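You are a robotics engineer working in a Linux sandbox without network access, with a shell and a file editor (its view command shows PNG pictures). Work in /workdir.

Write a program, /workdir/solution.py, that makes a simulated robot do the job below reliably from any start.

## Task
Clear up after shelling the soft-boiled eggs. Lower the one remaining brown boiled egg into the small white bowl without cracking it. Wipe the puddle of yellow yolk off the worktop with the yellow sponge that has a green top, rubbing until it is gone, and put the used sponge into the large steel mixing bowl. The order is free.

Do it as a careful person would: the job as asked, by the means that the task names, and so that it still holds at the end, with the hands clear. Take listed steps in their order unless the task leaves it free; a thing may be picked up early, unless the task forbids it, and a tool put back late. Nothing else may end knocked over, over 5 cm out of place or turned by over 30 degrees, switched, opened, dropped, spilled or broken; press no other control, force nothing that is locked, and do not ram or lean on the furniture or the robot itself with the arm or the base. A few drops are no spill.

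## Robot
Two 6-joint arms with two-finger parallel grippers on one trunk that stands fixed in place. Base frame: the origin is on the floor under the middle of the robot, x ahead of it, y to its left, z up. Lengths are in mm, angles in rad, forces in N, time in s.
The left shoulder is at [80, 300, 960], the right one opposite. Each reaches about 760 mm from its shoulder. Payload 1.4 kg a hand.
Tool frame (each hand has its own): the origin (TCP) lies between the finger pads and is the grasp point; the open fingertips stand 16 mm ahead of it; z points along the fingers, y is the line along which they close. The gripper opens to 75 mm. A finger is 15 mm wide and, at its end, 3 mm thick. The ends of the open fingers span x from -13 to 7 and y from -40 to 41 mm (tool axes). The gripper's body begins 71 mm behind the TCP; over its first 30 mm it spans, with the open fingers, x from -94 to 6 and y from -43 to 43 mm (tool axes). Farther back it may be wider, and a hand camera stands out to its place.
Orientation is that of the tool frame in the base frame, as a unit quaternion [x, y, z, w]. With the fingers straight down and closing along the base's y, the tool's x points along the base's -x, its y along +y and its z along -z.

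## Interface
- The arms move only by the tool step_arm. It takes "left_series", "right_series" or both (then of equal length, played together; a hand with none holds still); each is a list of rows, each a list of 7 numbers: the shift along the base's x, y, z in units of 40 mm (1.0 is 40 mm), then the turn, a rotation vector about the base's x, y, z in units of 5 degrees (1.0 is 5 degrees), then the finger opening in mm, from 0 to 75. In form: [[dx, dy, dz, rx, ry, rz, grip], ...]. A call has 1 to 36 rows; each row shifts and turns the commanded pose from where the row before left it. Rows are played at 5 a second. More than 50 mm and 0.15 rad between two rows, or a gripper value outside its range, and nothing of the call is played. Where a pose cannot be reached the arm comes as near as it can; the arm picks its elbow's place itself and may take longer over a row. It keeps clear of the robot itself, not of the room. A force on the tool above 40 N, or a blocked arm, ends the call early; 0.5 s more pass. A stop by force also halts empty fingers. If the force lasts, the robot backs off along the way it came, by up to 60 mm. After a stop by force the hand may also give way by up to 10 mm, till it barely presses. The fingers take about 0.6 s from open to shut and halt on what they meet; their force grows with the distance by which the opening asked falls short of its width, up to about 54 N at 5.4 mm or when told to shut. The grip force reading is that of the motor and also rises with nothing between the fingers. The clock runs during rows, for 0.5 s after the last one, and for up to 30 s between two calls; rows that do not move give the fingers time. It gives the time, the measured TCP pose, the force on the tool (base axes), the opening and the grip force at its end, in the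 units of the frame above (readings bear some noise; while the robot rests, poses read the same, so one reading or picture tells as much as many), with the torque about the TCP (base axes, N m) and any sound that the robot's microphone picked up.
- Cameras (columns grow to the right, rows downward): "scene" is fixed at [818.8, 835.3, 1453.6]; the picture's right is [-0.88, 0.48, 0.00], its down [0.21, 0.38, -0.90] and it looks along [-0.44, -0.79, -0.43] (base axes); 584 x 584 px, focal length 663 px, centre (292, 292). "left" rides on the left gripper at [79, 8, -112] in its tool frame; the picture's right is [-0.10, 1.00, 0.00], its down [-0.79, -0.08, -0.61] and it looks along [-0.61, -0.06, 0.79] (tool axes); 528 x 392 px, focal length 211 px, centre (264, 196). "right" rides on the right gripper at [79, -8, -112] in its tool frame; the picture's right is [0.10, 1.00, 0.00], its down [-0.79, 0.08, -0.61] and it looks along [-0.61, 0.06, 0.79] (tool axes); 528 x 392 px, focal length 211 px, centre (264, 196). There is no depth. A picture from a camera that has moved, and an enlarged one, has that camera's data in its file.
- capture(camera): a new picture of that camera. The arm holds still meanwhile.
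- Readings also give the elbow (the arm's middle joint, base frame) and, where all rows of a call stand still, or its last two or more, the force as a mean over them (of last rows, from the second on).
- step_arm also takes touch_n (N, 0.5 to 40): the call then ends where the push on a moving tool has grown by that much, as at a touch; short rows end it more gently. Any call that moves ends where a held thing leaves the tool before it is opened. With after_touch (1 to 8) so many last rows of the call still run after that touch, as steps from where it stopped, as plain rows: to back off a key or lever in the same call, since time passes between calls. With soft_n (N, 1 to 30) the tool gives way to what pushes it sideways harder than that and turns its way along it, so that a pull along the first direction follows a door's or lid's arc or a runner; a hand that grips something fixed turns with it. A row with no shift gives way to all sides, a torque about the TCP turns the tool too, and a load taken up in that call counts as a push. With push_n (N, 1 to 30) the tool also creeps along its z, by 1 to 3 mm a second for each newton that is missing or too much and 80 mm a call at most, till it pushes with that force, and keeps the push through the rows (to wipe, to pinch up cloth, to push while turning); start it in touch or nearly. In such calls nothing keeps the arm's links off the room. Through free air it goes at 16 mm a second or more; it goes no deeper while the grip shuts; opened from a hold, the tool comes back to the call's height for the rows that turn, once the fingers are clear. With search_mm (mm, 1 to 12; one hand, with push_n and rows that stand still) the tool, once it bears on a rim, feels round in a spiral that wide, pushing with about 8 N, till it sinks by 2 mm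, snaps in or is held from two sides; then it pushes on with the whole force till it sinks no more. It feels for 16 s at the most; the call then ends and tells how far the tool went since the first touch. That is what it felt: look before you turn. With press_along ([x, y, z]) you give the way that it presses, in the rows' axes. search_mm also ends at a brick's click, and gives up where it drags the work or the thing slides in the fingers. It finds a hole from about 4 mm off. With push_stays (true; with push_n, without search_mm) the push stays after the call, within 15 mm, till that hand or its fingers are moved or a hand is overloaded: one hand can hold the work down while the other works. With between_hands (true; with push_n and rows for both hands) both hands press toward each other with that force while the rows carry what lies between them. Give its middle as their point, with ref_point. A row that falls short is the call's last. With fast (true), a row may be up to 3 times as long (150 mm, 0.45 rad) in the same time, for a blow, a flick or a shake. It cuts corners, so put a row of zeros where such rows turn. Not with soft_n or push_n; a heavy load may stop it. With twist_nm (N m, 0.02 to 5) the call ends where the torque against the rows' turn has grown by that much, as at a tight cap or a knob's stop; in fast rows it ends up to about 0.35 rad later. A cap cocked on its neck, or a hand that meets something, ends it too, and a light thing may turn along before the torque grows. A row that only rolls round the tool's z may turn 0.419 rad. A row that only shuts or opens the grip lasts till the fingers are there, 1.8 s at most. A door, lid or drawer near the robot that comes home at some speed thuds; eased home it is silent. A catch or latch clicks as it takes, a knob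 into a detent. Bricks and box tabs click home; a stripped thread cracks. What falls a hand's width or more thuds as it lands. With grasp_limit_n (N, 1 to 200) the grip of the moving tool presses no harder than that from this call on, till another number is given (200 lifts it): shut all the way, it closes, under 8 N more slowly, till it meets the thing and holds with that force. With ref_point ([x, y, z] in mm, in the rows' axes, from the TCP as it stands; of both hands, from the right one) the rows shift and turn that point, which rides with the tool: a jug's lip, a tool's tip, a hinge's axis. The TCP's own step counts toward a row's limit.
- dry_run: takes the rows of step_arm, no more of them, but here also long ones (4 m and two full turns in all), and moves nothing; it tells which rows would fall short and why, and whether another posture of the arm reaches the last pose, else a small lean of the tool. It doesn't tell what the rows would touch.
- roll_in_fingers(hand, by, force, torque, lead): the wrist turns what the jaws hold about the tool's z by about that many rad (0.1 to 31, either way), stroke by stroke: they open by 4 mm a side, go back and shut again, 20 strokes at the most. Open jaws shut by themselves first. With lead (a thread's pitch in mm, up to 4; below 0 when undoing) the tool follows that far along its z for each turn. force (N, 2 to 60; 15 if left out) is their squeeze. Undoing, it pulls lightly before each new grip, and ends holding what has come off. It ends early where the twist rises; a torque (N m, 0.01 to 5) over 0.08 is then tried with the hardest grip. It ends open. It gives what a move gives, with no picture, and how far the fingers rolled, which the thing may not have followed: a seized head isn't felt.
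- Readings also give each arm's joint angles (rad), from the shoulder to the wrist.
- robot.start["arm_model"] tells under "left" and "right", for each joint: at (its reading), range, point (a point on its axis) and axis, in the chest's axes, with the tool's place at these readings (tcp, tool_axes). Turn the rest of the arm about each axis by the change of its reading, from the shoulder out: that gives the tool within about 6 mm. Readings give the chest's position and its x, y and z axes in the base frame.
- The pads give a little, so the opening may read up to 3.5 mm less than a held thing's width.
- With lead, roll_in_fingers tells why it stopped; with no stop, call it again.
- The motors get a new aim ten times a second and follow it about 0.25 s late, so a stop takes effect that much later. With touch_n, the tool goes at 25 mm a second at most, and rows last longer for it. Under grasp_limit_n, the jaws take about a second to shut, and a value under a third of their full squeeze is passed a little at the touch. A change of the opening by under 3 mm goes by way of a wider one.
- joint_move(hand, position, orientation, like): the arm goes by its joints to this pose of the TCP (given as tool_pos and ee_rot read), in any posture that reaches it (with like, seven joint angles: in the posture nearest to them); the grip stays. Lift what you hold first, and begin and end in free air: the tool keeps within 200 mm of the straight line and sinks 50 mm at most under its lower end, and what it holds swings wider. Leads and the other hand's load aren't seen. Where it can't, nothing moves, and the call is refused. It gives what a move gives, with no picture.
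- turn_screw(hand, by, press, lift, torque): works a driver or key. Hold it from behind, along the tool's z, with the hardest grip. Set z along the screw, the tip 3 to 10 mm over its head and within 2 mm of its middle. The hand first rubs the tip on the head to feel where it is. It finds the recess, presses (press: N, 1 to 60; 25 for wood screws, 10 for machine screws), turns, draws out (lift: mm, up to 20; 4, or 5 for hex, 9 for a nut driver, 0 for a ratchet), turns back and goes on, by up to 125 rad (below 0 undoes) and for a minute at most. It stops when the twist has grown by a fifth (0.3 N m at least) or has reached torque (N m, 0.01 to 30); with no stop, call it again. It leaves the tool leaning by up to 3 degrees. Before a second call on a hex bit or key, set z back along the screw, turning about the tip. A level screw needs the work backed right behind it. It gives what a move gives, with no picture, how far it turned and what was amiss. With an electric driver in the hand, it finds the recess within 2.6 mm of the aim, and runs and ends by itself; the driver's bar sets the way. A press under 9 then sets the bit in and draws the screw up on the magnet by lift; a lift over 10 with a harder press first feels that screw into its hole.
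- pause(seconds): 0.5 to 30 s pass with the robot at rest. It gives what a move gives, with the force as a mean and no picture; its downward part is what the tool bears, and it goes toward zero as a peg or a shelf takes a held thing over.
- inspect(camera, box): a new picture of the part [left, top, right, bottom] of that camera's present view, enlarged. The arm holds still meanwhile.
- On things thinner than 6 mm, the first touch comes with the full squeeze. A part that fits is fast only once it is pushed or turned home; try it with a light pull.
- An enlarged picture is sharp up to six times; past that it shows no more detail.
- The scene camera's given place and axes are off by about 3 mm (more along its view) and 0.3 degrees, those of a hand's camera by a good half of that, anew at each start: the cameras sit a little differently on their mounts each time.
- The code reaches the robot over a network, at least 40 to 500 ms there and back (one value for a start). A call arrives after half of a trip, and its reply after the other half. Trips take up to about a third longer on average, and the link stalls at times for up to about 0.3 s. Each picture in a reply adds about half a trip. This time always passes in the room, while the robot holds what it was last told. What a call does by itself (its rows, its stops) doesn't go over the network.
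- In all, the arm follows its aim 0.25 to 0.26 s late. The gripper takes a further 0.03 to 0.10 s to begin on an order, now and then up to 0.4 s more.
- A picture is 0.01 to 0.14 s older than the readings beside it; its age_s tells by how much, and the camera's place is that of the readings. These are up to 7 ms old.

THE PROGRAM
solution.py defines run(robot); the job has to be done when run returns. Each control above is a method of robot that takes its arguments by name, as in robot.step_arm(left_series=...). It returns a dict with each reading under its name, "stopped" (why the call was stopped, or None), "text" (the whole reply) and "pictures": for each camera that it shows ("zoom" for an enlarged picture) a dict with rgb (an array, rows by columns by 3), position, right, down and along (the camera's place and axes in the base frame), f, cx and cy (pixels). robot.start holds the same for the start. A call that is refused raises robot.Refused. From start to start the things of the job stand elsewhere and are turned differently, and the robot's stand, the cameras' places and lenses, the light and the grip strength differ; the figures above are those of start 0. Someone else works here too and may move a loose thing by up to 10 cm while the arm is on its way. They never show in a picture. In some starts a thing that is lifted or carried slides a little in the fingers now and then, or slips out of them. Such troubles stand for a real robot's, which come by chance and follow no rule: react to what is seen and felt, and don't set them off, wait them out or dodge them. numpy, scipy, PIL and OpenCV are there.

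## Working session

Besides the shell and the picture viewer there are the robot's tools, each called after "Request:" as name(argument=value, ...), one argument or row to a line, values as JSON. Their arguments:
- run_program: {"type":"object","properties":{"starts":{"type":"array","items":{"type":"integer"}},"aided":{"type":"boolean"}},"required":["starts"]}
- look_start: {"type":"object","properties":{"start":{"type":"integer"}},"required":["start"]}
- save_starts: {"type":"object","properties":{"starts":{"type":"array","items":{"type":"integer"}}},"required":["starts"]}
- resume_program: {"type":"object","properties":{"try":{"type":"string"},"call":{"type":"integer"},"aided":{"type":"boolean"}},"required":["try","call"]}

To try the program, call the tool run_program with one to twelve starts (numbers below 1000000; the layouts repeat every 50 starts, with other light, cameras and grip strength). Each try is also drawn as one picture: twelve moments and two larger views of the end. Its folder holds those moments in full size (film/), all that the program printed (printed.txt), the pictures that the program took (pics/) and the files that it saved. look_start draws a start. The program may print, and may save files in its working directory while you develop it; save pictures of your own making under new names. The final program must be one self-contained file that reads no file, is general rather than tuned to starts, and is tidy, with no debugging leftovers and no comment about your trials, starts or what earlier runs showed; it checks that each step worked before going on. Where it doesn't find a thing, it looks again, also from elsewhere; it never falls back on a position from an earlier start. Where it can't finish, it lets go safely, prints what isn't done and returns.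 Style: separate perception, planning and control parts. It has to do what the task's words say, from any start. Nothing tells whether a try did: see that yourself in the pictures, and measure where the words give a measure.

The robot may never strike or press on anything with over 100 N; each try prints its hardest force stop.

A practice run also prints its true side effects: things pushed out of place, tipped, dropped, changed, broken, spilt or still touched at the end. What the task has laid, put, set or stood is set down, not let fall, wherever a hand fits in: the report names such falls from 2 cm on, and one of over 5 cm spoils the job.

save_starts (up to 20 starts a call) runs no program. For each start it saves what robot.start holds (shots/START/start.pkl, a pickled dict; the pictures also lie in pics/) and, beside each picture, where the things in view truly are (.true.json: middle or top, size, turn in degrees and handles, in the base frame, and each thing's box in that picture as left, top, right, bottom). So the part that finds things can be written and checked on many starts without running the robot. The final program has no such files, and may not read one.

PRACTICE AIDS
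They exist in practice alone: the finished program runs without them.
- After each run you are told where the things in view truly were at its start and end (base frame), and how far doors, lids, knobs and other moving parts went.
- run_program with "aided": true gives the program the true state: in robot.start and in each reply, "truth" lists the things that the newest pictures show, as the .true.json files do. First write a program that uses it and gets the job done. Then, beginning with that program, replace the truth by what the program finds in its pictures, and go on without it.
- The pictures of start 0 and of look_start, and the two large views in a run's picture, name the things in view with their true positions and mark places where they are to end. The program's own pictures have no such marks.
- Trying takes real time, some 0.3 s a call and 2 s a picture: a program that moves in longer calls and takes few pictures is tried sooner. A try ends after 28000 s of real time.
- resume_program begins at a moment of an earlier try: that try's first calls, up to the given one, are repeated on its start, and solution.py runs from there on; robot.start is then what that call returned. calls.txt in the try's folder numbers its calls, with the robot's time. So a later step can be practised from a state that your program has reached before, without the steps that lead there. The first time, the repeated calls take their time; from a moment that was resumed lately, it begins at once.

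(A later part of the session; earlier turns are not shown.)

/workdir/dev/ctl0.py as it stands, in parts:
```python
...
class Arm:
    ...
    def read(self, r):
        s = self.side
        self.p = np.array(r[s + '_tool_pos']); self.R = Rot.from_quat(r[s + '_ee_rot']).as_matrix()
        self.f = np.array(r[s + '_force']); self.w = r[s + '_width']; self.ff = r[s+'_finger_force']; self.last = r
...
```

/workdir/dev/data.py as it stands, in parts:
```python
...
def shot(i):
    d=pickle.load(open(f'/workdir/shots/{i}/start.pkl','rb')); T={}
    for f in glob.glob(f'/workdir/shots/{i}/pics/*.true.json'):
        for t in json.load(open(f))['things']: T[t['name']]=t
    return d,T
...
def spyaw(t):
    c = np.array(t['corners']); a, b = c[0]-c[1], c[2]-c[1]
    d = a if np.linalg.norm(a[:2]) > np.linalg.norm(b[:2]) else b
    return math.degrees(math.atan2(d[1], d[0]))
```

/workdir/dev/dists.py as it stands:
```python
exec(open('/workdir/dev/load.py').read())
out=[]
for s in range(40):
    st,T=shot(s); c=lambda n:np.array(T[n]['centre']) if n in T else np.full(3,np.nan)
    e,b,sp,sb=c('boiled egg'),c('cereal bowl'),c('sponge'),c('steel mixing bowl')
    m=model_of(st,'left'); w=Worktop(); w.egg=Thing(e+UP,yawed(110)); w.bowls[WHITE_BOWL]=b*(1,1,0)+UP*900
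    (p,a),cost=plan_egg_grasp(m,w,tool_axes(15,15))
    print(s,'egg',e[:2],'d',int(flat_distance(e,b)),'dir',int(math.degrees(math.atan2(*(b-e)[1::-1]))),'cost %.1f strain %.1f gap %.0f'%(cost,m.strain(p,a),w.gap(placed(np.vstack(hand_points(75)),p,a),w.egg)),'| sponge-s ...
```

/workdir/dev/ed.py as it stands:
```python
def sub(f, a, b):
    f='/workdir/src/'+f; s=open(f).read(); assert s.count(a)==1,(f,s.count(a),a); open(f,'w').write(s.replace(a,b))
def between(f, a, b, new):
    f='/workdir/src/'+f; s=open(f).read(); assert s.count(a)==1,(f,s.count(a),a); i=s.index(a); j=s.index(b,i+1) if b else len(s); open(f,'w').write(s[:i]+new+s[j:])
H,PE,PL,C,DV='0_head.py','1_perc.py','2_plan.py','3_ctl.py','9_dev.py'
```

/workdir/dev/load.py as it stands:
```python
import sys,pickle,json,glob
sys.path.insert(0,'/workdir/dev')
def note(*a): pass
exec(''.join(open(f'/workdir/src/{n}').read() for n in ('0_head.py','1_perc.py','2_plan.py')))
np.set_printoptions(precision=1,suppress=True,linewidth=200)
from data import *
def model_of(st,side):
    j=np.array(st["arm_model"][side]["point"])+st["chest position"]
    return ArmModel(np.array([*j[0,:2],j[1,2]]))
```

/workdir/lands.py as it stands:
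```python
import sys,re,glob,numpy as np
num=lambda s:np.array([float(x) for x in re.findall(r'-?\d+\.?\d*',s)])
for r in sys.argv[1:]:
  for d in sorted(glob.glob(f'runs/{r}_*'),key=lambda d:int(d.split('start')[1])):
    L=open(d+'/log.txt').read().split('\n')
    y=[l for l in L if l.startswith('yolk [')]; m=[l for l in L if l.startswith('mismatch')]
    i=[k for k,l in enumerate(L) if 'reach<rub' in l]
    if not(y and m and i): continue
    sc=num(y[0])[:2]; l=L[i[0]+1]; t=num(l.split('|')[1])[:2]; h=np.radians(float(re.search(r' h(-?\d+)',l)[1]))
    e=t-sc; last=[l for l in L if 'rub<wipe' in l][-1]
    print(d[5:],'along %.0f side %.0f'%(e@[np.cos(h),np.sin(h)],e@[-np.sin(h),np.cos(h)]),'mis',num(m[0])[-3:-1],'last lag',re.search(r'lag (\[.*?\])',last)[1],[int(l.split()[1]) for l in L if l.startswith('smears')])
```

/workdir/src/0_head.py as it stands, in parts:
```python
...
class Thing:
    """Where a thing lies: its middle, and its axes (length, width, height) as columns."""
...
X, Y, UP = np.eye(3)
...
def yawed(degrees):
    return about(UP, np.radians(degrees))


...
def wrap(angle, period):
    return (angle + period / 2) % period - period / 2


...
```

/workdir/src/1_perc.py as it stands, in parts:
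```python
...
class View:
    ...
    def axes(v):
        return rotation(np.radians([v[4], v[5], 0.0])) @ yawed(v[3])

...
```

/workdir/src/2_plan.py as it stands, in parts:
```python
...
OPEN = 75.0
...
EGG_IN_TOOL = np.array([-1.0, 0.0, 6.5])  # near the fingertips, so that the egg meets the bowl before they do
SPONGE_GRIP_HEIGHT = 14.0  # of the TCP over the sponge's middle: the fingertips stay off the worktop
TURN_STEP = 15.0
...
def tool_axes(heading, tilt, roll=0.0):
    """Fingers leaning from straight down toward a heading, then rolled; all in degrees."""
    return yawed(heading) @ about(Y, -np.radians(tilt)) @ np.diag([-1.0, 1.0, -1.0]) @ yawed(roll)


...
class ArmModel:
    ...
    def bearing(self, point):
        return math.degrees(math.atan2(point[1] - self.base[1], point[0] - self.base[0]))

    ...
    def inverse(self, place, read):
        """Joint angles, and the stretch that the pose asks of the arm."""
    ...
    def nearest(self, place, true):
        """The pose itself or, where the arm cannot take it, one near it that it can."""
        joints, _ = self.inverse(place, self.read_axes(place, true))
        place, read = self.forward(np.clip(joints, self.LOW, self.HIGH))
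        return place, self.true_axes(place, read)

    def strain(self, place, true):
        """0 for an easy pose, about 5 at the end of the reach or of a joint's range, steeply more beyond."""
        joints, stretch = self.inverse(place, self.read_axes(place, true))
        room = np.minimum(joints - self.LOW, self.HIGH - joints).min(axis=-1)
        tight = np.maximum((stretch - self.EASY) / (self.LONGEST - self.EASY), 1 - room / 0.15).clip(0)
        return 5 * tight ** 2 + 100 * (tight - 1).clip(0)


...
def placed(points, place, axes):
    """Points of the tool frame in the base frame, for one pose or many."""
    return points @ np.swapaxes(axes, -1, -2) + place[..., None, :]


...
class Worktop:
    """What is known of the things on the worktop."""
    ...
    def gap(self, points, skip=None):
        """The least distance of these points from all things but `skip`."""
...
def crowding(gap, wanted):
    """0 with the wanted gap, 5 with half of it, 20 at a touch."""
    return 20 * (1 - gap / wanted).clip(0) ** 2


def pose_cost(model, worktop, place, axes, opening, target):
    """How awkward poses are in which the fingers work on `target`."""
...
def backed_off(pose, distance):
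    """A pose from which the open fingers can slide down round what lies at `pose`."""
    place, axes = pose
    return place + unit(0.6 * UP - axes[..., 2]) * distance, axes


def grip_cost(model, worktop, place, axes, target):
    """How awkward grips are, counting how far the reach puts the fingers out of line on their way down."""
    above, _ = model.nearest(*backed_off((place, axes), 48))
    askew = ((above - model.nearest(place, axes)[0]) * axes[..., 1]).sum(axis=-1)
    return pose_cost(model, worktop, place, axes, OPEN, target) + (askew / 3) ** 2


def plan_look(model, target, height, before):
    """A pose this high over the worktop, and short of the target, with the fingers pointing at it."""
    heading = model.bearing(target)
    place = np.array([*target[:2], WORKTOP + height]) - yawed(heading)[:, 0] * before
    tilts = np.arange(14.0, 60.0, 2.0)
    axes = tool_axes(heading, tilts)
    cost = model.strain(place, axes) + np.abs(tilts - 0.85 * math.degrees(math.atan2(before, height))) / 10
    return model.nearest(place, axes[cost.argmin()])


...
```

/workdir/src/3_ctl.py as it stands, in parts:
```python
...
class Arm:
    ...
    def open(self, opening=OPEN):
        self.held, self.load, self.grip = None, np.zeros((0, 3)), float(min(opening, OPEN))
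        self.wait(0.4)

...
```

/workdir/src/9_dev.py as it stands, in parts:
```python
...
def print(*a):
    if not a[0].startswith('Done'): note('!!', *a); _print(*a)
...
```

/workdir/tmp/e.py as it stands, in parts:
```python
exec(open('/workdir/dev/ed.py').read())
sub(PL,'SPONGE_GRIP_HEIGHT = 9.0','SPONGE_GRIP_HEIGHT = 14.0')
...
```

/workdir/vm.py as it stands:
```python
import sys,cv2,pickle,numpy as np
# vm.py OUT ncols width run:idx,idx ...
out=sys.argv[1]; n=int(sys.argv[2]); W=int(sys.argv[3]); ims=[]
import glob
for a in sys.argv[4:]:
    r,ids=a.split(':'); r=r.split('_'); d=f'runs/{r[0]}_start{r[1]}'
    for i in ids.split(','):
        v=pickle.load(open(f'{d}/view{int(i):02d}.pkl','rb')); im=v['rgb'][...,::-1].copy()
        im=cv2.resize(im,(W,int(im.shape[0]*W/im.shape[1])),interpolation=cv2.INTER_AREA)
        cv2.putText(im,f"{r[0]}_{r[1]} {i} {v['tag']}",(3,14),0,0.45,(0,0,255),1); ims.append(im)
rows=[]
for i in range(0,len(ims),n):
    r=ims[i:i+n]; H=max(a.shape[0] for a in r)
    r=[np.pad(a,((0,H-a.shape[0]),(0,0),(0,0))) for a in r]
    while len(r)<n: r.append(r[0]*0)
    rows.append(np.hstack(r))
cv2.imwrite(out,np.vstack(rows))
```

Request:
run_program(
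  starts=[27,31,24,74,13,39,35,36,37,38],
  aided=true,
)

```text
start 27: the program ran to its end; ended at 270 s after 117 calls; force stops 0; side effects: none; picture: runs/029_start27/film.png
truly, at the start (base frame, mm): boiled egg middle [410.0, 137.0, 920.0], turned -70.0 degrees; cereal bowl middle [382.0, 296.0, 934.0], turned 108.0 degrees; sponge middle [363.0, -145.0, 916.0]; steel mixing bowl middle [485.0, -379.0, 950.0], turned 89.0 degrees; back left burner knob middle [619.0, 97.0, 916.0], turned to 0.0 degrees (shut 0.0, open 150.0); front left burner knob middle [619.0, 31.0, 916.0], turned to 0.0 degrees (shut 0.0, open 150.0); top narrow unit drawer middle [640.0, 425.0, 778.0], slid to 0.0 (shut 0.0, open 660.0); striped tea towel middle [716.0, 430.0, 911.0], its own corners [[588.0, 514.0, 903.0], [583.0, 498.0, 908.0], [586.0, 495.0, 915.0], [601.0, 512.0, 917.0]], 27% lying open
truly, at the end (base frame, mm): boiled egg middle [393.0, 299.0, 928.0], turned -5.0 degrees; cereal bowl middle [382.0, 296.0, 934.0], turned 108.0 degrees; sponge middle [482.0, -380.0, 925.0]; steel mixing bowl middle [485.0, -379.0, 950.0], turned 89.0 degrees; back right burner knob middle [619.0, -167.0, 916.0], turned to 0.0 degrees (shut 0.0, open 150.0); front right burner knob middle [619.0, -101.0, 916.0], turned to 0.0 degrees (shut 0.0, open 150.0)
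truly, parts that move: back left burner knob turns from 0 (shut) to 150 (open) degrees: 0 at the start, 0 to 0 on the way, 0 at the end; front left burner knob turns from 0 (shut) to 150 (open) degrees: 0 at the start, 0 to 0 on the way, 0 at the end; top narrow unit drawer slides from 0 (shut) to 660 (open) mm: 0 at the start, 0 to 0 on the way, 0 at the end; back right burner knob turns from 0 (shut) to 150 (open) degrees: 0 at the start, 0 to 0 on the way, 0 at the end; front right burner knob turns from 0 (shut) to 150 (open) degrees: 0 at the start, 0 to 0 on the way, 0 at the end; middle burner knob turns from 0 (shut) to 150 (open) degrees: 0 at the start, 0 to 0 on the way, 0 at the end; top wide unit pan drawer slides from 0 (shut) to 660 (open) mm: 0 at the start, 0 to 0 on the way, 0 at the end; second narrow unit drawer slides from 0 (shut) to 660 (open) mm: 0 at the start, 0 to 0 on the way, 0 at the end
RESULT True True True

start 31: the program ran to its end; ended at 338 s after 142 calls; force stops 0; side effects: none; picture: runs/029_start31/film.png
truly, at the start (base frame, mm): boiled egg middle [560.0, 87.0, 920.0], turned -70.0 degrees; cereal bowl middle [564.0, 289.0, 934.0], turned 131.0 degrees; sponge middle [639.0, -176.0, 916.0]; steel mixing bowl middle [562.0, -465.0, 950.0], turned -152.0 degrees; back right burner knob middle [769.0, -217.0, 916.0], turned to 0.0 degrees (shut 0.0, open 150.0); front right burner knob middle [769.0, -151.0, 916.0], turned to 0.0 degrees (shut 0.0, open 150.0); top wide unit pan drawer middle [786.0, -185.0, 775.0], slid to 0.0 (shut 0.0, open 660.0); middle burner knob middle [769.0, -85.0, 916.0], turned to 0.0 degrees (shut 0.0, open 150.0)
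truly, at the end (base frame, mm): boiled egg middle [568.0, 293.0, 928.0], turned -15.0 degrees; cereal bowl middle [564.0, 289.0, 934.0], turned 131.0 degrees; sponge middle [555.0, -463.0, 926.0]; steel mixing bowl middle [562.0, -465.0, 950.0], turned -151.0 degrees
truly, parts that move: back right burner knob turns from 0 (shut) to 150 (open) degrees: 0 at the start, 0 to 0 on the way, 0 at the end; front right burner knob turns from 0 (shut) to 150 (open) degrees: 0 at the start, 0 to 0 on the way, 0 at the end; top wide unit pan drawer slides from 0 (shut) to 660 (open) mm: 0 at the start, 0 to 0 on the way, 0 at the end; middle burner knob turns from 0 (shut) to 150 (open) degrees: 0 at the start, 0 to 0 on the way, 0 at the end; back left burner knob turns from 0 (shut) to 150 (open) degrees: 0 at the start, 0 to 0 on the way, 0 at the end; front left burner knob turns from 0 (shut) to 150 (open) degrees: 0 at the start, 0 to 0 on the way, 0 at the end; top narrow unit drawer slides from 0 (shut) to 660 (open) mm: 0 at the start, 0 to 0 on the way, 0 at the end; second narrow unit drawer slides from 0 (shut) to 660 (open) mm: 0 at the start, 0 to 0 on the way, 0 at the end
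RESULT True True True

start 24: the program ran to its end; ended at 858 s after 530 calls; force stops 0; side effects: none; picture: runs/029_start24/film.png
truly, at the start (base frame, mm): boiled egg middle [560.0, 187.0, 920.0], turned -70.0 degrees; cereal bowl middle [551.0, 319.0, 934.0], turned 96.0 degrees; sponge middle [684.0, -62.0, 921.0]; steel mixing bowl middle [556.0, -344.0, 950.0], turned 23.0 degrees
truly, at the end (base frame, mm): boiled egg middle [560.0, 187.0, 920.0], turned -70.0 degrees; cereal bowl middle [551.0, 319.0, 934.0], turned 96.0 degrees; sponge middle [722.0, -41.0, 945.0]; steel mixing bowl middle [556.0, -344.0, 950.0], turned 23.0 degrees
truly, parts that move: back left burner knob turns from 0 (shut) to 150 (open) degrees: 0 at the start, 0 to 0 on the way, 0 at the end; front left burner knob turns from 0 (shut) to 150 (open) degrees: 0 at the start, 0 to 0 on the way, 0 at the end; middle burner knob turns from 0 (shut) to 150 (open) degrees: 0 at the start, 0 to 0 on the way, 0 at the end; front right burner knob turns from 0 (shut) to 150 (open) degrees: 0 at the start, 0 to 0.1 on the way, 0.1 at the end; back right burner knob turns from 0 (shut) to 150 (open) degrees: 0 at the start, 0 to 0 on the way, 0 at the end; top narrow unit drawer slides from 0 (shut) to 660 (open) mm: 0 at the start, 0 to 0 on the way, 0 at the end; top wide unit pan drawer slides from 0 (shut) to 660 (open) mm: 0 at the start, 0 to 0 on the way, 0 at the end
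Setback: the egg is not between the fingers
Setback: the egg is not between the fingers
Setback: the egg is not between the fingers
Setback: the egg is not between the fingers
Setback: the egg is not between the fingers
Setback: the egg is not between the fingers
Setback: the egg is not between the fingers
Setback: the egg is not between the fingers
Setback: stopped in row 1 (right hand): the held thing left the tool; the commanded pose is now the measured one
Setback: the sponge lies where the fingers cannot get round it
Setback: the sponge lies where the fingers cannot get round it
Setback: the sponge is no longer in view
Setback: the sponge is no longer in view
Setback: the sponge is no longer in view
Setback: the sponge lies where the fingers cannot get round it
Setback: the sponge is no longer in view
NOT done: lowering the egg into the white bowl
NOT done: wiping up the yolk
NOT done: putting the sponge into the steel bowl
RESULT False False False

start 74: the program ran to its end; ended at 638 s after 232 calls; force stops 0; side effects: none; picture: runs/029_start74/film.png
truly, at the start (base frame, mm): boiled egg middle [560.0, 187.0, 920.0], turned -70.0 degrees; cereal bowl middle [551.0, 319.0, 934.0], turned 96.0 degrees; sponge middle [684.0, -62.0, 921.0]; steel mixing bowl middle [556.0, -344.0, 950.0], turned 23.0 degrees
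truly, at the end (base frame, mm): boiled egg middle [609.0, 305.0, 928.0], turned -126.0 degrees; cereal bowl middle [606.0, 304.0, 934.0], turned 94.0 degrees; sponge middle [553.0, -346.0, 924.0]; steel mixing bowl middle [556.0, -344.0, 950.0], turned 23.0 degrees
truly, parts that move: back left burner knob turns from 0 (shut) to 150 (open) degrees: 0 at the start, 0 to 0 on the way, 0 at the end; front left burner knob turns from 0 (shut) to 150 (open) degrees: 0 at the start, 0 to 0 on the way, 0 at the end; middle burner knob turns from 0 (shut) to 150 (open) degrees: 0 at the start, 0 to 0 on the way, 0 at the end; top narrow unit drawer slides from 0 (shut) to 660 (open) mm: 0 at the start, 0 to 0 on the way, 0 at the end; front right burner knob turns from 0 (shut) to 150 (open) degrees: 0 at the start, 0 to 0 on the way, 0 at the end; second narrow unit drawer slides from 0 (shut) to 660 (open) mm: 0 at the start, 0 to 0 on the way, 0 at the end; back right burner knob turns from 0 (shut) to 150 (open) degrees: 0 at the start, 0 to 0 on the way, 0 at the end; top wide unit pan drawer slides from 0 (shut) to 660 (open) mm: 0 at the start, 0 to 0 on the way, 0 at the end
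Setback: the bowl stood too near the egg
RESULT True True True

start 13: the program ran to its end; ended at 338 s after 159 calls; force stops 0; side effects: none; picture: runs/029_start13/film.png
truly, at the start (base frame, mm): boiled egg middle [460.0, 237.0, 920.0], turned -70.0 degrees; cereal bowl middle [469.0, 421.0, 934.0], turned -165.0 degrees; sponge middle [581.0, 11.0, 916.0]; steel mixing bowl middle [486.0, -224.0, 950.0], turned -8.0 degrees; back left burner knob middle [669.0, 197.0, 916.0], turned to 0.0 degrees (shut 0.0, open 150.0); front left burner knob middle [669.0, 131.0, 916.0], turned to 0.0 degrees (shut 0.0, open 150.0); middle burner knob middle [669.0, 65.0, 916.0], turned to 0.0 degrees (shut 0.0, open 150.0)
truly, at the end (base frame, mm): boiled egg middle [480.0, 427.0, 928.0], turned 2.0 degrees; cereal bowl middle [469.0, 421.0, 934.0], turned -165.0 degrees; sponge middle [482.0, -224.0, 924.0]; steel mixing bowl middle [486.0, -224.0, 950.0], turned -8.0 degrees
truly, parts that move: back left burner knob turns from 0 (shut) to 150 (open) degrees: 0 at the start, 0 to 0 on the way, 0 at the end; front left burner knob turns from 0 (shut) to 150 (open) degrees: 0 at the start, 0 to 0 on the way, 0 at the end; middle burner knob turns from 0 (shut) to 150 (open) degrees: 0 at the start, 0 to 0 on the way, 0 at the end; front right burner knob turns from 0 (shut) to 150 (open) degrees: 0 at the start, 0 to 0 on the way, 0 at the end; back right burner knob turns from 0 (shut) to 150 (open) degrees: 0 at the start, 0 to 0 on the way, 0 at the end; top wide unit pan drawer slides from 0 (shut) to 660 (open) mm: 0 at the start, 0 to 0 on the way, 0 at the end
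RESULT True True True

start 39: the program ran to its end; ended at 151 s after 78 calls; force stops 1, the hardest at 40 N; side effects: sponge was laid on the spill, not wiped over it; picture: runs/029_start39/film.png
truly, at the start (base frame, mm): boiled egg middle [560.0, 187.0, 920.0], turned -70.0 degrees; cereal bowl middle [605.0, 444.0, 934.0], turned 134.0 degrees; sponge middle [688.0, -67.0, 933.0]; steel mixing bowl middle [580.0, -381.0, 950.0], turned -82.0 degrees; back left burner knob middle [769.0, 147.0, 916.0], turned to 0.0 degrees (shut 0.0, open 150.0); back right burner knob middle [769.0, -117.0, 916.0], turned to 0.0 degrees (shut 0.0, open 150.0); front left burner knob middle [769.0, 81.0, 916.0], turned to 0.0 degrees (shut 0.0, open 150.0); top narrow unit drawer middle [790.0, 475.0, 778.0], slid to 0.0 (shut 0.0, open 660.0)
truly, at the end (base frame, mm): boiled egg middle [620.0, 453.0, 929.0], turned 10.0 degrees; cereal bowl middle [605.0, 444.0, 934.0], turned 134.0 degrees; sponge middle [681.0, -53.0, 919.0]; steel mixing bowl middle [580.0, -381.0, 950.0], turned -82.0 degrees
truly, parts that move: back left burner knob turns from 0 (shut) to 150 (open) degrees: 0 at the start, 0 to 0 on the way, 0 at the end; back right burner knob turns from 0 (shut) to 150 (open) degrees: 0 at the start, 0 to 0 on the way, 0 at the end; front left burner knob turns from 0 (shut) to 150 (open) degrees: 0 at the start, 0 to 0 on the way, 0 at the end; top narrow unit drawer slides from 0 (shut) to 660 (open) mm: 0 at the start, 0 to 0 on the way, 0 at the end; front right burner knob turns from 0 (shut) to 150 (open) degrees: 0 at the start, 0 to 0 on the way, 0 at the end; middle burner knob turns from 0 (shut) to 150 (open) degrees: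 0 at the start, 0 to 0 on the way, 0 at the end; top wide unit pan drawer slides from 0 (shut) to 660 (open) mm: 0 at the start, 0 to 0 on the way, 0 at the end
Giving up: the load is stuck fast
NOT done: wiping up the yolk
NOT done: putting the sponge into the steel bowl
RESULT True False False

start 35: the program ran to its end; ended at 291 s after 117 calls; force stops 0; side effects: none; picture: runs/029_start35/film.png
truly, at the start (base frame, mm): boiled egg middle [560.0, 87.0, 920.0], turned -70.0 degrees; cereal bowl middle [583.0, 255.0, 934.0], turned 71.0 degrees; sponge middle [669.0, -132.0, 916.0]; steel mixing bowl middle [617.0, -428.0, 950.0], turned 169.0 degrees; back right burner knob middle [769.0, -217.0, 916.0], turned to 0.0 degrees (shut 0.0, open 150.0); front right burner knob middle [769.0, -151.0, 916.0], turned to 0.0 degrees (shut 0.0, open 150.0); top wide unit pan drawer middle [786.0, -185.0, 775.0], slid to 0.0 (shut 0.0, open 660.0); top narrow unit drawer middle [790.0, 375.0, 778.0], slid to 0.0 (shut 0.0, open 660.0); middle burner knob middle [769.0, -85.0, 916.0], turned to 0.0 degrees (shut 0.0, open 150.0)
truly, at the end (base frame, mm): boiled egg middle [596.0, 257.0, 928.0], turned -66.0 degrees; cereal bowl middle [583.0, 255.0, 934.0], turned 71.0 degrees; sponge middle [616.0, -430.0, 925.0]; steel mixing bowl middle [617.0, -428.0, 950.0], turned 169.0 degrees
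truly, parts that move: back right burner knob turns from 0 (shut) to 150 (open) degrees: 0 at the start, 0 to 0 on the way, 0 at the end; front right burner knob turns from 0 (shut) to 150 (open) degrees: 0 at the start, 0 to 0 on the way, 0 at the end; top wide unit pan drawer slides from 0 (shut) to 660 (open) mm: 0 at the start, 0 to 0 on the way, 0 at the end; top narrow unit drawer slides from 0 (shut) to 660 (open) mm: 0 at the start, 0 to 0 on the way, 0 at the end; middle burner knob turns from 0 (shut) to 150 (open) degrees: 0 at the start, 0 to 0 on the way, 0 at the end; back left burner knob turns from 0 (shut) to 150 (open) degrees: 0 at the start, 0 to 0 on the way, 0 at the end; front left burner knob turns from 0 (shut) to 150 (open) degrees: 0 at the start, 0 to 0 on the way, 0 at the end; second narrow unit drawer slides from 0 (shut) to 660 (open) mm: 0 at the start, 0 to 0 on the way, 0 at the end
RESULT True True True

start 36: the program ran to its end; ended at 375 s after 158 calls; force stops 0; side effects: none; picture: runs/029_start36/film.png
truly, at the start (base frame, mm): boiled egg middle [510.0, 137.0, 920.0], turned -70.0 degrees; cereal bowl middle [547.0, 371.0, 934.0], turned 40.0 degrees; sponge middle [611.0, -115.0, 916.0]; steel mixing bowl middle [508.0, -342.0, 950.0], turned 96.0 degrees; back right burner knob middle [719.0, -167.0, 916.0], turned to 0.0 degrees (shut 0.0, open 150.0)
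truly, at the end (base frame, mm): boiled egg middle [559.0, 376.0, 928.0], turned -3.0 degrees; cereal bowl middle [547.0, 371.0, 934.0], turned 40.0 degrees; sponge middle [502.0, -343.0, 925.0]; steel mixing bowl middle [508.0, -342.0, 950.0], turned 96.0 degrees
truly, parts that move: back right burner knob turns from 0 (shut) to 150 (open) degrees: 0 at the start, 0 to 0 on the way, 0 at the end; back left burner knob turns from 0 (shut) to 150 (open) degrees: 0 at the start, 0 to 0 on the way, 0 at the end; front left burner knob turns from 0 (shut) to 150 (open) degrees: 0 at the start, 0 to 0 on the way, 0 at the end; middle burner knob turns from 0 (shut) to 150 (open) degrees: 0 at the start, 0 to 0 on the way, 0 at the end; front right burner knob turns from 0 (shut) to 150 (open) degrees: 0 at the start, 0 to 0 on the way, 0 at the end; top wide unit pan drawer slides from 0 (shut) to 660 (open) mm: 0 at the start, 0 to 0 on the way, 0 at the end; second narrow unit drawer slides from 0 (shut) to 660 (open) mm: 0 at the start, 0 to 0 on the way, 0 at the end
RESULT True True True

start 37: the program ran to its end; ended at 287 s after 125 calls; force stops 0; side effects: none; picture: runs/029_start37/film.png
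truly, at the start (base frame, mm): boiled egg middle [460.0, 187.0, 920.0], turned -70.0 degrees; cereal bowl middle [506.0, 347.0, 934.0], turned 105.0 degrees; sponge middle [509.0, -104.0, 916.0]; steel mixing bowl middle [502.0, -398.0, 950.0], turned 90.0 degrees; back left burner knob middle [669.0, 147.0, 916.0], turned to 0.0 degrees (shut 0.0, open 150.0); back right burner knob middle [669.0, -117.0, 916.0], turned to 0.0 degrees (shut 0.0, open 150.0); front left burner knob middle [669.0, 81.0, 916.0], turned to 0.0 degrees (shut 0.0, open 150.0); top narrow unit drawer middle [690.0, 475.0, 778.0], slid to 0.0 (shut 0.0, open 660.0); front right burner knob middle [669.0, -51.0, 916.0], turned to 0.0 degrees (shut 0.0, open 150.0)
truly, at the end (base frame, mm): boiled egg middle [514.0, 350.0, 928.0], turned 7.0 degrees; cereal bowl middle [506.0, 347.0, 934.0], turned 105.0 degrees; sponge middle [500.0, -400.0, 925.0]; steel mixing bowl middle [502.0, -398.0, 950.0], turned 90.0 degrees
truly, parts that move: back left burner knob turns from 0 (shut) to 150 (open) degrees: 0 at the start, 0 to 0 on the way, 0 at the end; back right burner knob turns from 0 (shut) to 150 (open) degrees: 0 at the start, 0 to 0 on the way, 0 at the end; front left burner knob turns from 0 (shut) to 150 (open) degrees: 0 at the start, 0 to 0 on the way, 0 at the end; top narrow unit drawer slides from 0 (shut) to 660 (open) mm: 0 at the start, 0 to 0 on the way, 0 at the end; front right burner knob turns from 0 (shut) to 150 (open) degrees: 0 at the start, 0 to 0 on the way, 0 at the end; middle burner knob turns from 0 (shut) to 150 (open) degrees: 0 at the start, 0 to 0 on the way, 0 at the end; top wide unit pan drawer slides from 0 (shut) to 660 (open) mm: 0 at the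 start, 0 to 0 on the way, 0 at the end
RESULT True True True

start 38: the program ran to its end; ended at 339 s after 149 calls; force stops 0; side effects: none; picture: runs/029_start38/film.png
truly, at the start (base frame, mm): boiled egg middle [560.0, 187.0, 920.0], turned -70.0 degrees; cereal bowl middle [609.0, 368.0, 934.0], turned 62.0 degrees; sponge middle [530.0, -75.0, 916.0]; steel mixing bowl middle [566.0, -313.0, 950.0], turned -114.0 degrees; back left burner knob middle [769.0, 147.0, 916.0], turned to 0.0 degrees (shut 0.0, open 150.0); front left burner knob middle [769.0, 81.0, 916.0], turned to 0.0 degrees (shut 0.0, open 150.0); top narrow unit drawer middle [790.0, 475.0, 778.0], slid to 0.0 (shut 0.0, open 660.0)
truly, at the end (base frame, mm): boiled egg middle [621.0, 372.0, 928.0], turned -6.0 degrees; cereal bowl middle [609.0, 368.0, 934.0], turned 62.0 degrees; sponge middle [559.0, -314.0, 926.0]; steel mixing bowl middle [566.0, -313.0, 950.0], turned -114.0 degrees
truly, parts that move: back left burner knob turns from 0 (shut) to 150 (open) degrees: 0 at the start, 0 to 0 on the way, 0 at the end; front left burner knob turns from 0 (shut) to 150 (open) degrees: 0 at the start, 0 to 0 on the way, 0 at the end; top narrow unit drawer slides from 0 (shut) to 660 (open) mm: 0 at the start, 0 to 0 on the way, 0 at the end; middle burner knob turns from 0 (shut) to 150 (open) degrees: 0 at the start, 0 to 0 on the way, 0 at the end; front right burner knob turns from 0 (shut) to 150 (open) degrees: 0 at the start, 0 to 0 on the way, 0 at the end; back right burner knob turns from 0 (shut) to 150 (open) degrees: 0 at the start, 0 to 0 on the way, 0 at the end; top wide unit pan drawer slides from 0 (shut) to 660 (open) mm: 0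 at the start, 0 to 0 on the way, 0 at the end; second narrow unit drawer slides from 0 (shut) to 660 (open) mm: 0 at the start, 0 to 0 on the way, 0 at the end
RESULT True True True
```

```bash
cd /workdir; sed -n 1,34p runs/029_start24/log.txt | cut -c1-170; python3 lands.py 029; grep -h "^smears" runs/029_*/log.txt | awk '{print $4}' | sort | head -5 | tr '\n' ' '
```

```text
sponge likeness 0.85 0
sponge likeness 0.81 0
sponge likeness 0.00 1
sponge likeness 0.27 2
sponge likeness 0.00 3
white bowl 0.54 0.19
  see white bowl scene [552.1 306.4 900. ] err [  1.1 -12.6]
3 l shift<get_ready 4 [276.1 300.3 884. ] h-3 t2 lag [-1  0  1] F3 w75.0 0.1 | [560 187 920] y-70  tool [-289  -99  -39] 
6 l travel<park 12 [ 276.6  357.  1061.7] h15 t15 lag [1 1 1] F4 w75.0 0.1 | [560 187 920] y-70  tool [-188 -237  194] 
steel bowl 0.47 0.00
  see steel bowl scene [ 555.6 -348.6  900. ] err [-0.4 -4.6]
8 r shift<get_ready 4 [ 274.5 -300.3  883.9] h3 t1 lag [0 0 0] F2 w75.0 0.1 | [684 -62 921] y-46 940.0 tool [-422  217  -28] 
11 r travel<park 12 [ 276.5 -360.7 1059.3] h-15 t14 lag [1 2 4] F3 w75.0 0.1 | [684 -62 921] y-46 940.0 tool [-275  392  212] 
white bowl 0.52 0.19
  see egg locate [559.7 177.9 920.1] 113 err [-0.3 -9.1  0.1] 3
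egg grasp -52.00 26.00 10.08
18 l travel<hover 26 [ 545.2  216.6 1037.4] h-65 t30 lag [-1 -3 -4] F2 w75.0 0.0 | [560 187 920] y-70  tool [ 29 -12 118] 
white bowl 0.37 0.19
  view 0 hover offsets [-0.3 -0.5 -1.5  1.5]
  see egg stage 0 [557.4 188.3 924.6] 119 err [-2.6  1.3  4.6] 9
egg grasp -60.00 26.00 13.14
21 l reach<hover 7 [552.9 206.  971.2] h-72 t26 lag [-1 -5 -1] F4 w75.0 0.1 | [560 187 920] y-70  tool [ 4 -1 55] 
  view 1 hover offsets [-0.8 -0.4 -1.5  1. ]
  see egg stage 1 [564.  162.1 910.5] 156 err [  4.  -24.9  -9.5] 46
egg grasp 48.00 44.00 10.98
28 l travel<hover 27 [ 511.5  128.  1030.2] h32 t44 lag [-1  0 -2] F4 w75.0 0.0 | [560 187 920] y-70  tool [ 23  24 130] 
white bowl 0.31 0.20
  view 2 hover offsets [ 0.4  0.  -1.3  2.4]
  see egg stage 0 [556.1 185.  920.6] 112 err [-3.9 -2.   0.6] 2
egg grasp -60.00 23.00 12.91
35 l travel<hover 25 [ 551.5  217.2 1034.2] h-73 t29 lag [ 0  0 -5] F4 w75.0 0.0 | [560 187 920] y-70  tool [ 23 -22 114] 
white bowl 0.37 0.19
  view 3 hover offsets [ 0.2  0.1 -1.3  2.2]
  see egg stage 0 [558.1 190.6 923.8] 120 err [-1.9  3.6  3.8] 10
029_start13 along 3 side 4 mis [-4.   4.6] last lag [ 1 -1 -4] [3978, 126, 0]
029_start27 along -2 side -3 mis [  4.9 -30.4] last lag [ 0 -1 -1] [2969, 1273, 0]
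029_start36 along 4 side 6 mis [-5.  27.3] last lag [ 2  2 10] [4643, 497, 24, 10, 0]
029_start38 along -9 side -3 mis [-1.2 28.1] last lag [ 2 -2 -1] [2656, 1051, 27, 0]
0.96 0.97 0.97 1.00 1.00 
```

```bash
cd /workdir && grep -n -E "^pinch|^nudge|^topple|!!|see sponge|pull|<pinch|settle<pinch|close" runs/029_start24/log.txt | grep -v " l " | cut -c1-175 | sed -n 9,70p
```

```text
322:  see sponge locate [684.1 -58.1 913.2] 129 err [ 0.1  3.9 -7.8] -4
338:  see sponge sight [685.3 -57.6 920.3] 135 err [ 1.3  4.4 -0.7] 1
340:nudge 10.54 (np.float64(52.0), np.float64(0.0)) -15.00 [-82.9   0.    0. ] 45.00
352:  see sponge sight [687.5 -58.7 921. ] 137 err [ 3.5  3.3 -2. ] 4
356:  see sponge sight [685.9 -62.3 923. ] 135 err [ 1.9 -0.3 -0. ] 1
357:pinch -20.00 54.00 36.20 1.60
358:pinch -20.00 54.00 36.20 1.60
362:  see sponge stage 0 [684.5 -59.2 924. ] 135 err [0.5 2.8 1. ] 1
363:pinch -20.00 54.00 35.99 1.46
366:  see sponge stage 1 [684.  -60.7 924.2] 135 err [-0.   1.3  1.2] 1
367:pinch -20.00 54.00 36.07 1.39
370:  see sponge stage 1 [685.  -62.7 924. ] 135 err [ 1.  -0.7  1. ] 1
371:pinch -20.00 54.00 36.22 1.39
374:  see sponge stage 1 [685.6 -62.6 923.8] 135 err [ 1.6 -0.6  0.8] 1
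375:pinch -20.00 54.00 36.22 1.42
376:293 r reach<pinch 7 [652.1 -53.6 930.4] h0 t54 lag [ 4  0 -5] F11 w74.5 0.0 | [685 -62 921] y-45 939.0 tool [-12  -9  32] 
377:296 r shift<close 3 [652.6 -53.  931.4] h0 t54 lag [ 1 -1 -3] F2 w74.5 0.0 | [685 -62 921] y-45 939.0 tool [-11  -9  32] 
378:299 r wait<close<pull_free 2 [658.9 -49.8 939.7] h1 t56 lag [ -5  -4 -12] F3 w4.6 34.4 | [690 -57 921] y-43 950.0 tool [-2 -8 36] 
379:300 r wait<close<pull_free 2 [658.9 -49.8 939.8] h1 t56 lag [ -5  -4 -12] F2 w4.6 34.0 | [690 -57 922] y-42 950.0 tool [-3 -8 36] 
380:303 r shift<pull 10 [610.4 -67.4 963.4] h-2 t57 lag [-26  14   5] F13 w2.8 52.9 | [655 -72 936] y-19 964.0 tool [-1 -3 52] 
381:304 r shift<pull 2 [604.  -68.5 967.7] h-2 t58 lag [-30  15   6] F23 w2.8 53.2 | [651 -73 939] y-18 967.0 tool [-1 -3 55] 
382:305 r shift<pull 2 [599.2 -68.7 971.2] h-3 t58 lag [-36  15   9] F22 w3.0 52.6 | [647 -74 941] y-17 971.0 tool [ 0 -4 57] 
383:306 r shift<pull 2 [558.6 -49.7 992.4] h1 t55 lag [-5 -4 -6] F5 w0.0 40.5 | [712 -54 951] y-42 996.0 tool [-53  -6 150] 
384:307 r travel<pull_free 10 [557.  -50.4 989.7] h1 t55 lag [ 17 -27   5] F4 w0.0 41.6 | [712 -56 951] y-35 996.0 tool [-57  -8 149] {'stopped in row 1 (right hand)': 'the he
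385:!! Setback: stopped in row 1 (right hand): the held thing left the tool; the commanded pose is now the measured one
402:  see sponge locate [742.3 -31.6 932.1] 107 err [ 30.3  25.4 -18.9] -38
410:  see sponge sight [727.1 -39.6 945.1] 121 err [15.1 17.4 -5.9] -24
412:topple 1.00 0.00 60.00 338.90
425:  see sponge sight [728.3 -38.7 946.3] 117 err [8.3 5.3 0.3] -6
427:topple 1.00 0.00 60.00 349.82
439:  see sponge sight [729.5 -38.1 946. ] 116 err [7.5 3.9 0. ] -5
441:topple 1.00 0.00 60.00 356.64
453:  see sponge sight [728.8 -36.8 945.5] 117 err [6.8 4.2 0.5] -3
455:topple 1.00 0.00 60.00 354.30
467:  see sponge sight [728.1 -35.9 945.8] 117 err [6.1 5.1 0.8] -3
469:topple 1.00 0.00 60.00 352.76
481:  see sponge sight [727.1 -35.9 945.4] 116 err [5.1 4.1 0.4] -4
483:topple 1.00 0.00 60.00 347.16
495:  see sponge sight [729.1 -35.3 945. ] 117 err [7.1 5.7 0. ] -3
496:!! Setback: the sponge lies where the fingers cannot get round it
506:  see sponge locate [725.  -28.4 932. ] -67 err [  3.   12.6 -13. ] -6
512:  see sponge sight [726.8 -33.5 945.3] 117 err [4.8 7.5 0.3] -3
514:topple 1.00 0.00 60.00 349.81
526:  see sponge sight [728.2 -38.1 945.5] 116 err [6.2 2.9 0.5] -4
528:topple 1.00 0.00 60.00 348.25
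540:  see sponge sight [728.1 -36.  945.3] 118 err [6.1 4.  0.3] -2
542:topple 1.00 0.00 60.00 350.91
554:  see sponge sight [728.2 -36.6 945.3] 117 err [6.2 3.4 0.3] -3
556:topple 1.00 0.00 60.00 350.37
568:  see sponge sight [728.4 -36.8 945.8] 116 err [6.4 4.2 0.8] -4
570:topple 1.00 0.00 60.00 351.81
582:  see sponge sight [729.  -36.9 945.1] 117 err [7.  4.1 0.1] 1
584:topple 1.00 0.00 60.00 353.22
596:  see sponge sight [728.6 -36.5 945. ] 117 err [ 6.6  4.5 -0. ] -2
597:!! Setback: the sponge lies where the fingers cannot get round it
607:  see sponge locate [724.8 -27.3 931.6] 113 err [  2.8  13.7 -13.4] -6
613:  see sponge sight [727.  -33.9 944.3] 117 err [ 5.   7.1 -0.7] -2
615:topple 1.00 0.00 60.00 347.84
627:  see sponge sight [728.3 -37.8 945.3] 117 err [6.3 2.2 0.3] -3
629:topple 1.00 0.00 60.00 348.13
641:  see sponge sight [728.6 -36.9 945.6] 116 err [6.6 4.1 0.6] -4
643:topple 1.00 0.00 60.00 352.08
```

```bash
cd /workdir && grep -E "view|see egg|!!|egg grasp" runs/029_start24/log.txt | sed -n 12,50p | cut -c1-110 | grep -v "egg grasp" | paste - - | cut -c1-170; python3 vm.py m.png 3 480 029_24:0,1,4,5,6,7
```

```text
  view 3 hover offsets [ 0.2  0.1 -1.3  2.2]	  see egg stage 0 [558.1 190.6 923.8] 120 err [-1.9  3.6  3.8] 10
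  view 4 hover offsets [ 0.1  0.2 -1.3  2.1]	  see egg stage 1 [565.8 157.  908.7] 157 err [  5.8 -30.  -11.3] 47
  view 5 hover offsets [ 0.1  0.2 -1.3  2.2]	  see egg stage 0 [555.1 185.3 922.9] 112 err [-4.9 -1.7  2.9] 2
  view 6 hover offsets [ 0.1  0.2 -1.3  2.2]	  see egg stage 0 [558.2 190.8 923.8] 121 err [-1.8  3.8  3.8] 11
  view 7 hover offsets [ 0.1  0.2 -1.3  2.2]	  see egg stage 1 [564.2 165.8 910.7] 157 err [  4.2 -21.2  -9.3] 47
  view 8 hover offsets [ 0.1  0.2 -1.3  2.2]	  see egg stage 0 [554.4 190.3 926.7] 109 err [-5.6  3.3  6.7] -1
  view 9 hover offsets [ 0.1  0.2 -1.3  2.2]	  see egg stage 1 [559.3 185.2 919.7] 132 err [-0.7 -1.8 -0.3] 22
  view 10 egg_off_grip offsets [ 0.1  0.2 -1.3  2.2]	  see egg between None
!! Setback: the egg is not between the fingers	  see egg locate [558.8 177.6 920.1] 120 err [-1.2 -9.4  0.1] 10
  view 11 hover offsets [ 0.1  0.2 -1.3  2.1]	  see egg stage 0 [557.  191.6 925.4] 118 err [-3.   4.6  5.4] 8
  view 12 hover offsets [ 0.   0.2 -1.3  2.1]	  see egg stage 1 [562.4 167.5 912.3] 151 err [  2.4 -19.5  -7.7] 41
  view 13 hover offsets [ 0.   0.2 -1.3  2.1]	  see egg stage 0 [554.5 190.4 926.2] 112 err [-5.5  3.4  6.2] 2
  view 14 hover offsets [ 0.   0.2 -1.3  2.1]	  see egg stage 1 [559.8 182.5 917.8] 138 err [-0.2 -4.5 -2.2] 28
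  view 15 egg_off_grip offsets [ 0.   0.2 -1.3  2.1]	
```

View /workdir/m.png

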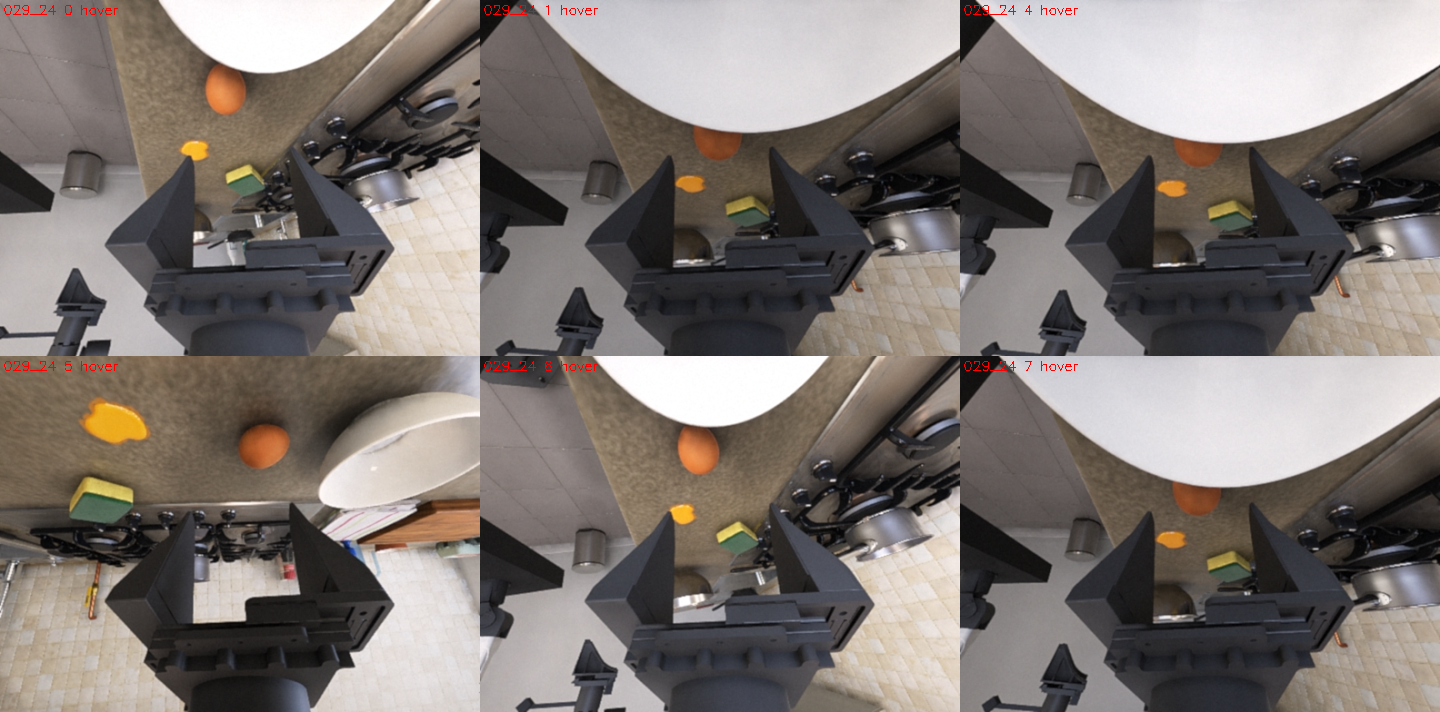

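```bash
cd /workdir && python3 - <<'E'
exec(open('dev/ed.py').read())
between(PL,'def grip_cost(','\n\ndef plan_look','''def grip_cost(model, worktop, place, axes, target):
    """How awkward grips are, counting fingers that come down out of line and a camera that cannot see them."""
    above, _ = model.nearest(*backed_off((place, axes), 48))
    askew = ((above - model.nearest(place, axes)[0]) * axes[..., 1]).sum(axis=-1)
    hidden = crowding(worktop.gap(placed(LINE_OF_SIGHT, place, axes), target), 24)
    return pose_cost(model, worktop, place, axes, OPEN, target) + (askew / 3) ** 2 + hidden
''')
sub(PL,'''SPONGE_GRIP_HEIGHT =''','''LINE_OF_SIGHT = np.linspace(EGG_IN_TOOL, (79, 0, -112), 9)  # from the grip to the hand's camera
SPONGE_GRIP_HEIGHT =''')
E
python3 dev/dists.py | awk '{for(i=1;i<=NF;i++) if($i=="cost") printf "%s:%s ",$1,$(i+1)}'; echo
python3 - <<'E'
exec(open('/workdir/dev/load.py').read())
for s in (24,39):
  st,T=shot(s); c=np.array(T['sponge']['centre']); y=spyaw(T['sponge']); print(s,c,y,T['sponge'].get('corners'))
  for side in ('right','left'):
    m=model_of(st,side); w=Worktop(); w.sponge=Thing(c,yawed(y)); print(side,m.base,m.bearing(c))
    for d in (0,8,16):
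      h=wrap(y,180)+d*np.sign(m.bearing(c)-wrap(y,180))
      print('  h',round(h),[ (t,round(float(m.inverse(c+UP*8-yawed(h)[:,0]*24,tool_axes(h,t))[1])),round(float(m.strain(c+UP*8-yawed(h)[:,0]*24,tool_axes(h,t))))) for t in (30,40,48,54)])
E
```

```text
0:3.0 1:2.6 2:5.3 3:2.2 4:2.5 5:2.3 6:3.7 7:2.6 8:5.7 9:2.3 10:2.8 11:3.2 12:3.2 13:2.8 14:3.7 15:2.6 16:3.3 17:2.6 18:2.8 19:3.3 20:2.4 21:2.4 22:4.1 23:2.5 24:10.2 25:2.9 26:3.2 27:2.5 28:2.5 29:2.5 30:2.7 31:2.5 32:2.0 33:3.3 34:2.6 35:3.4 36:2.3 37:2.6 38:2.6 39:2.6 
24 [684. -62. 921.] -46.35319195377969 [[737.0, -73.0, 932.0], [675.0, -8.0, 930.0], [631.0, -52.0, 909.0], [693.0, -116.0, 912.0]]
right [  60.1 -300.1  960.1] 20.88843835356345
  h -46 [(30, 646, 810), (40, 633, 712), (48, 622, 638), (54, 614, 584)]
  h -38 [(30, 632, 710), (40, 612, 574), (48, 596, 470), (54, 584, 393)]
  h -30 [(30, 619, 620), (40, 594, 453), (48, 573, 327), (54, 558, 237)]
left [ 60.1 299.9 960.1] -30.116344369976858
  h -46 [(30, 632, 708), (40, 591, 437), (48, 560, 249), (54, 537, 125)]
  h -38 [(30, 629, 685), (40, 587, 409), (48, 554, 219), (54, 531, 95)]
  h -30 [(30, 628, 677), (40, 585, 400), (48, 552, 208), (54, 529, 84)]
39 [688. -67. 933.] -18.627863176455048 [[742.0, -54.0, 930.0], [653.0, -24.0, 927.0], [634.0, -80.0, 936.0], [722.0, -110.0, 939.0]]
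right [  60.1 -300.   960.1] 20.358791995812105
  h -19 [(30, 608, 545), (40, 575, 340), (48, 549, 190), (54, 530, 87)]
  h -11 [(30, 599, 487), (40, 563, 267), (48, 534, 109), (54, 513, 5)]
  h -3 [(30, 592, 442), (40, 553, 211), (48, 522, 49), (54, 500, 1)]
left [ 60.1 300.  960.1] -30.305772379840935
  h -19 [(30, 639, 761), (40, 598, 479), (48, 566, 282), (54, 542, 153)]
  h -27 [(30, 637, 746), (40, 595, 461), (48, 562, 263), (54, 539, 134)]
  h -35 [(30, 637, 747), (40, 595, 462), (48, 562, 264), (54, 539, 135)]
```

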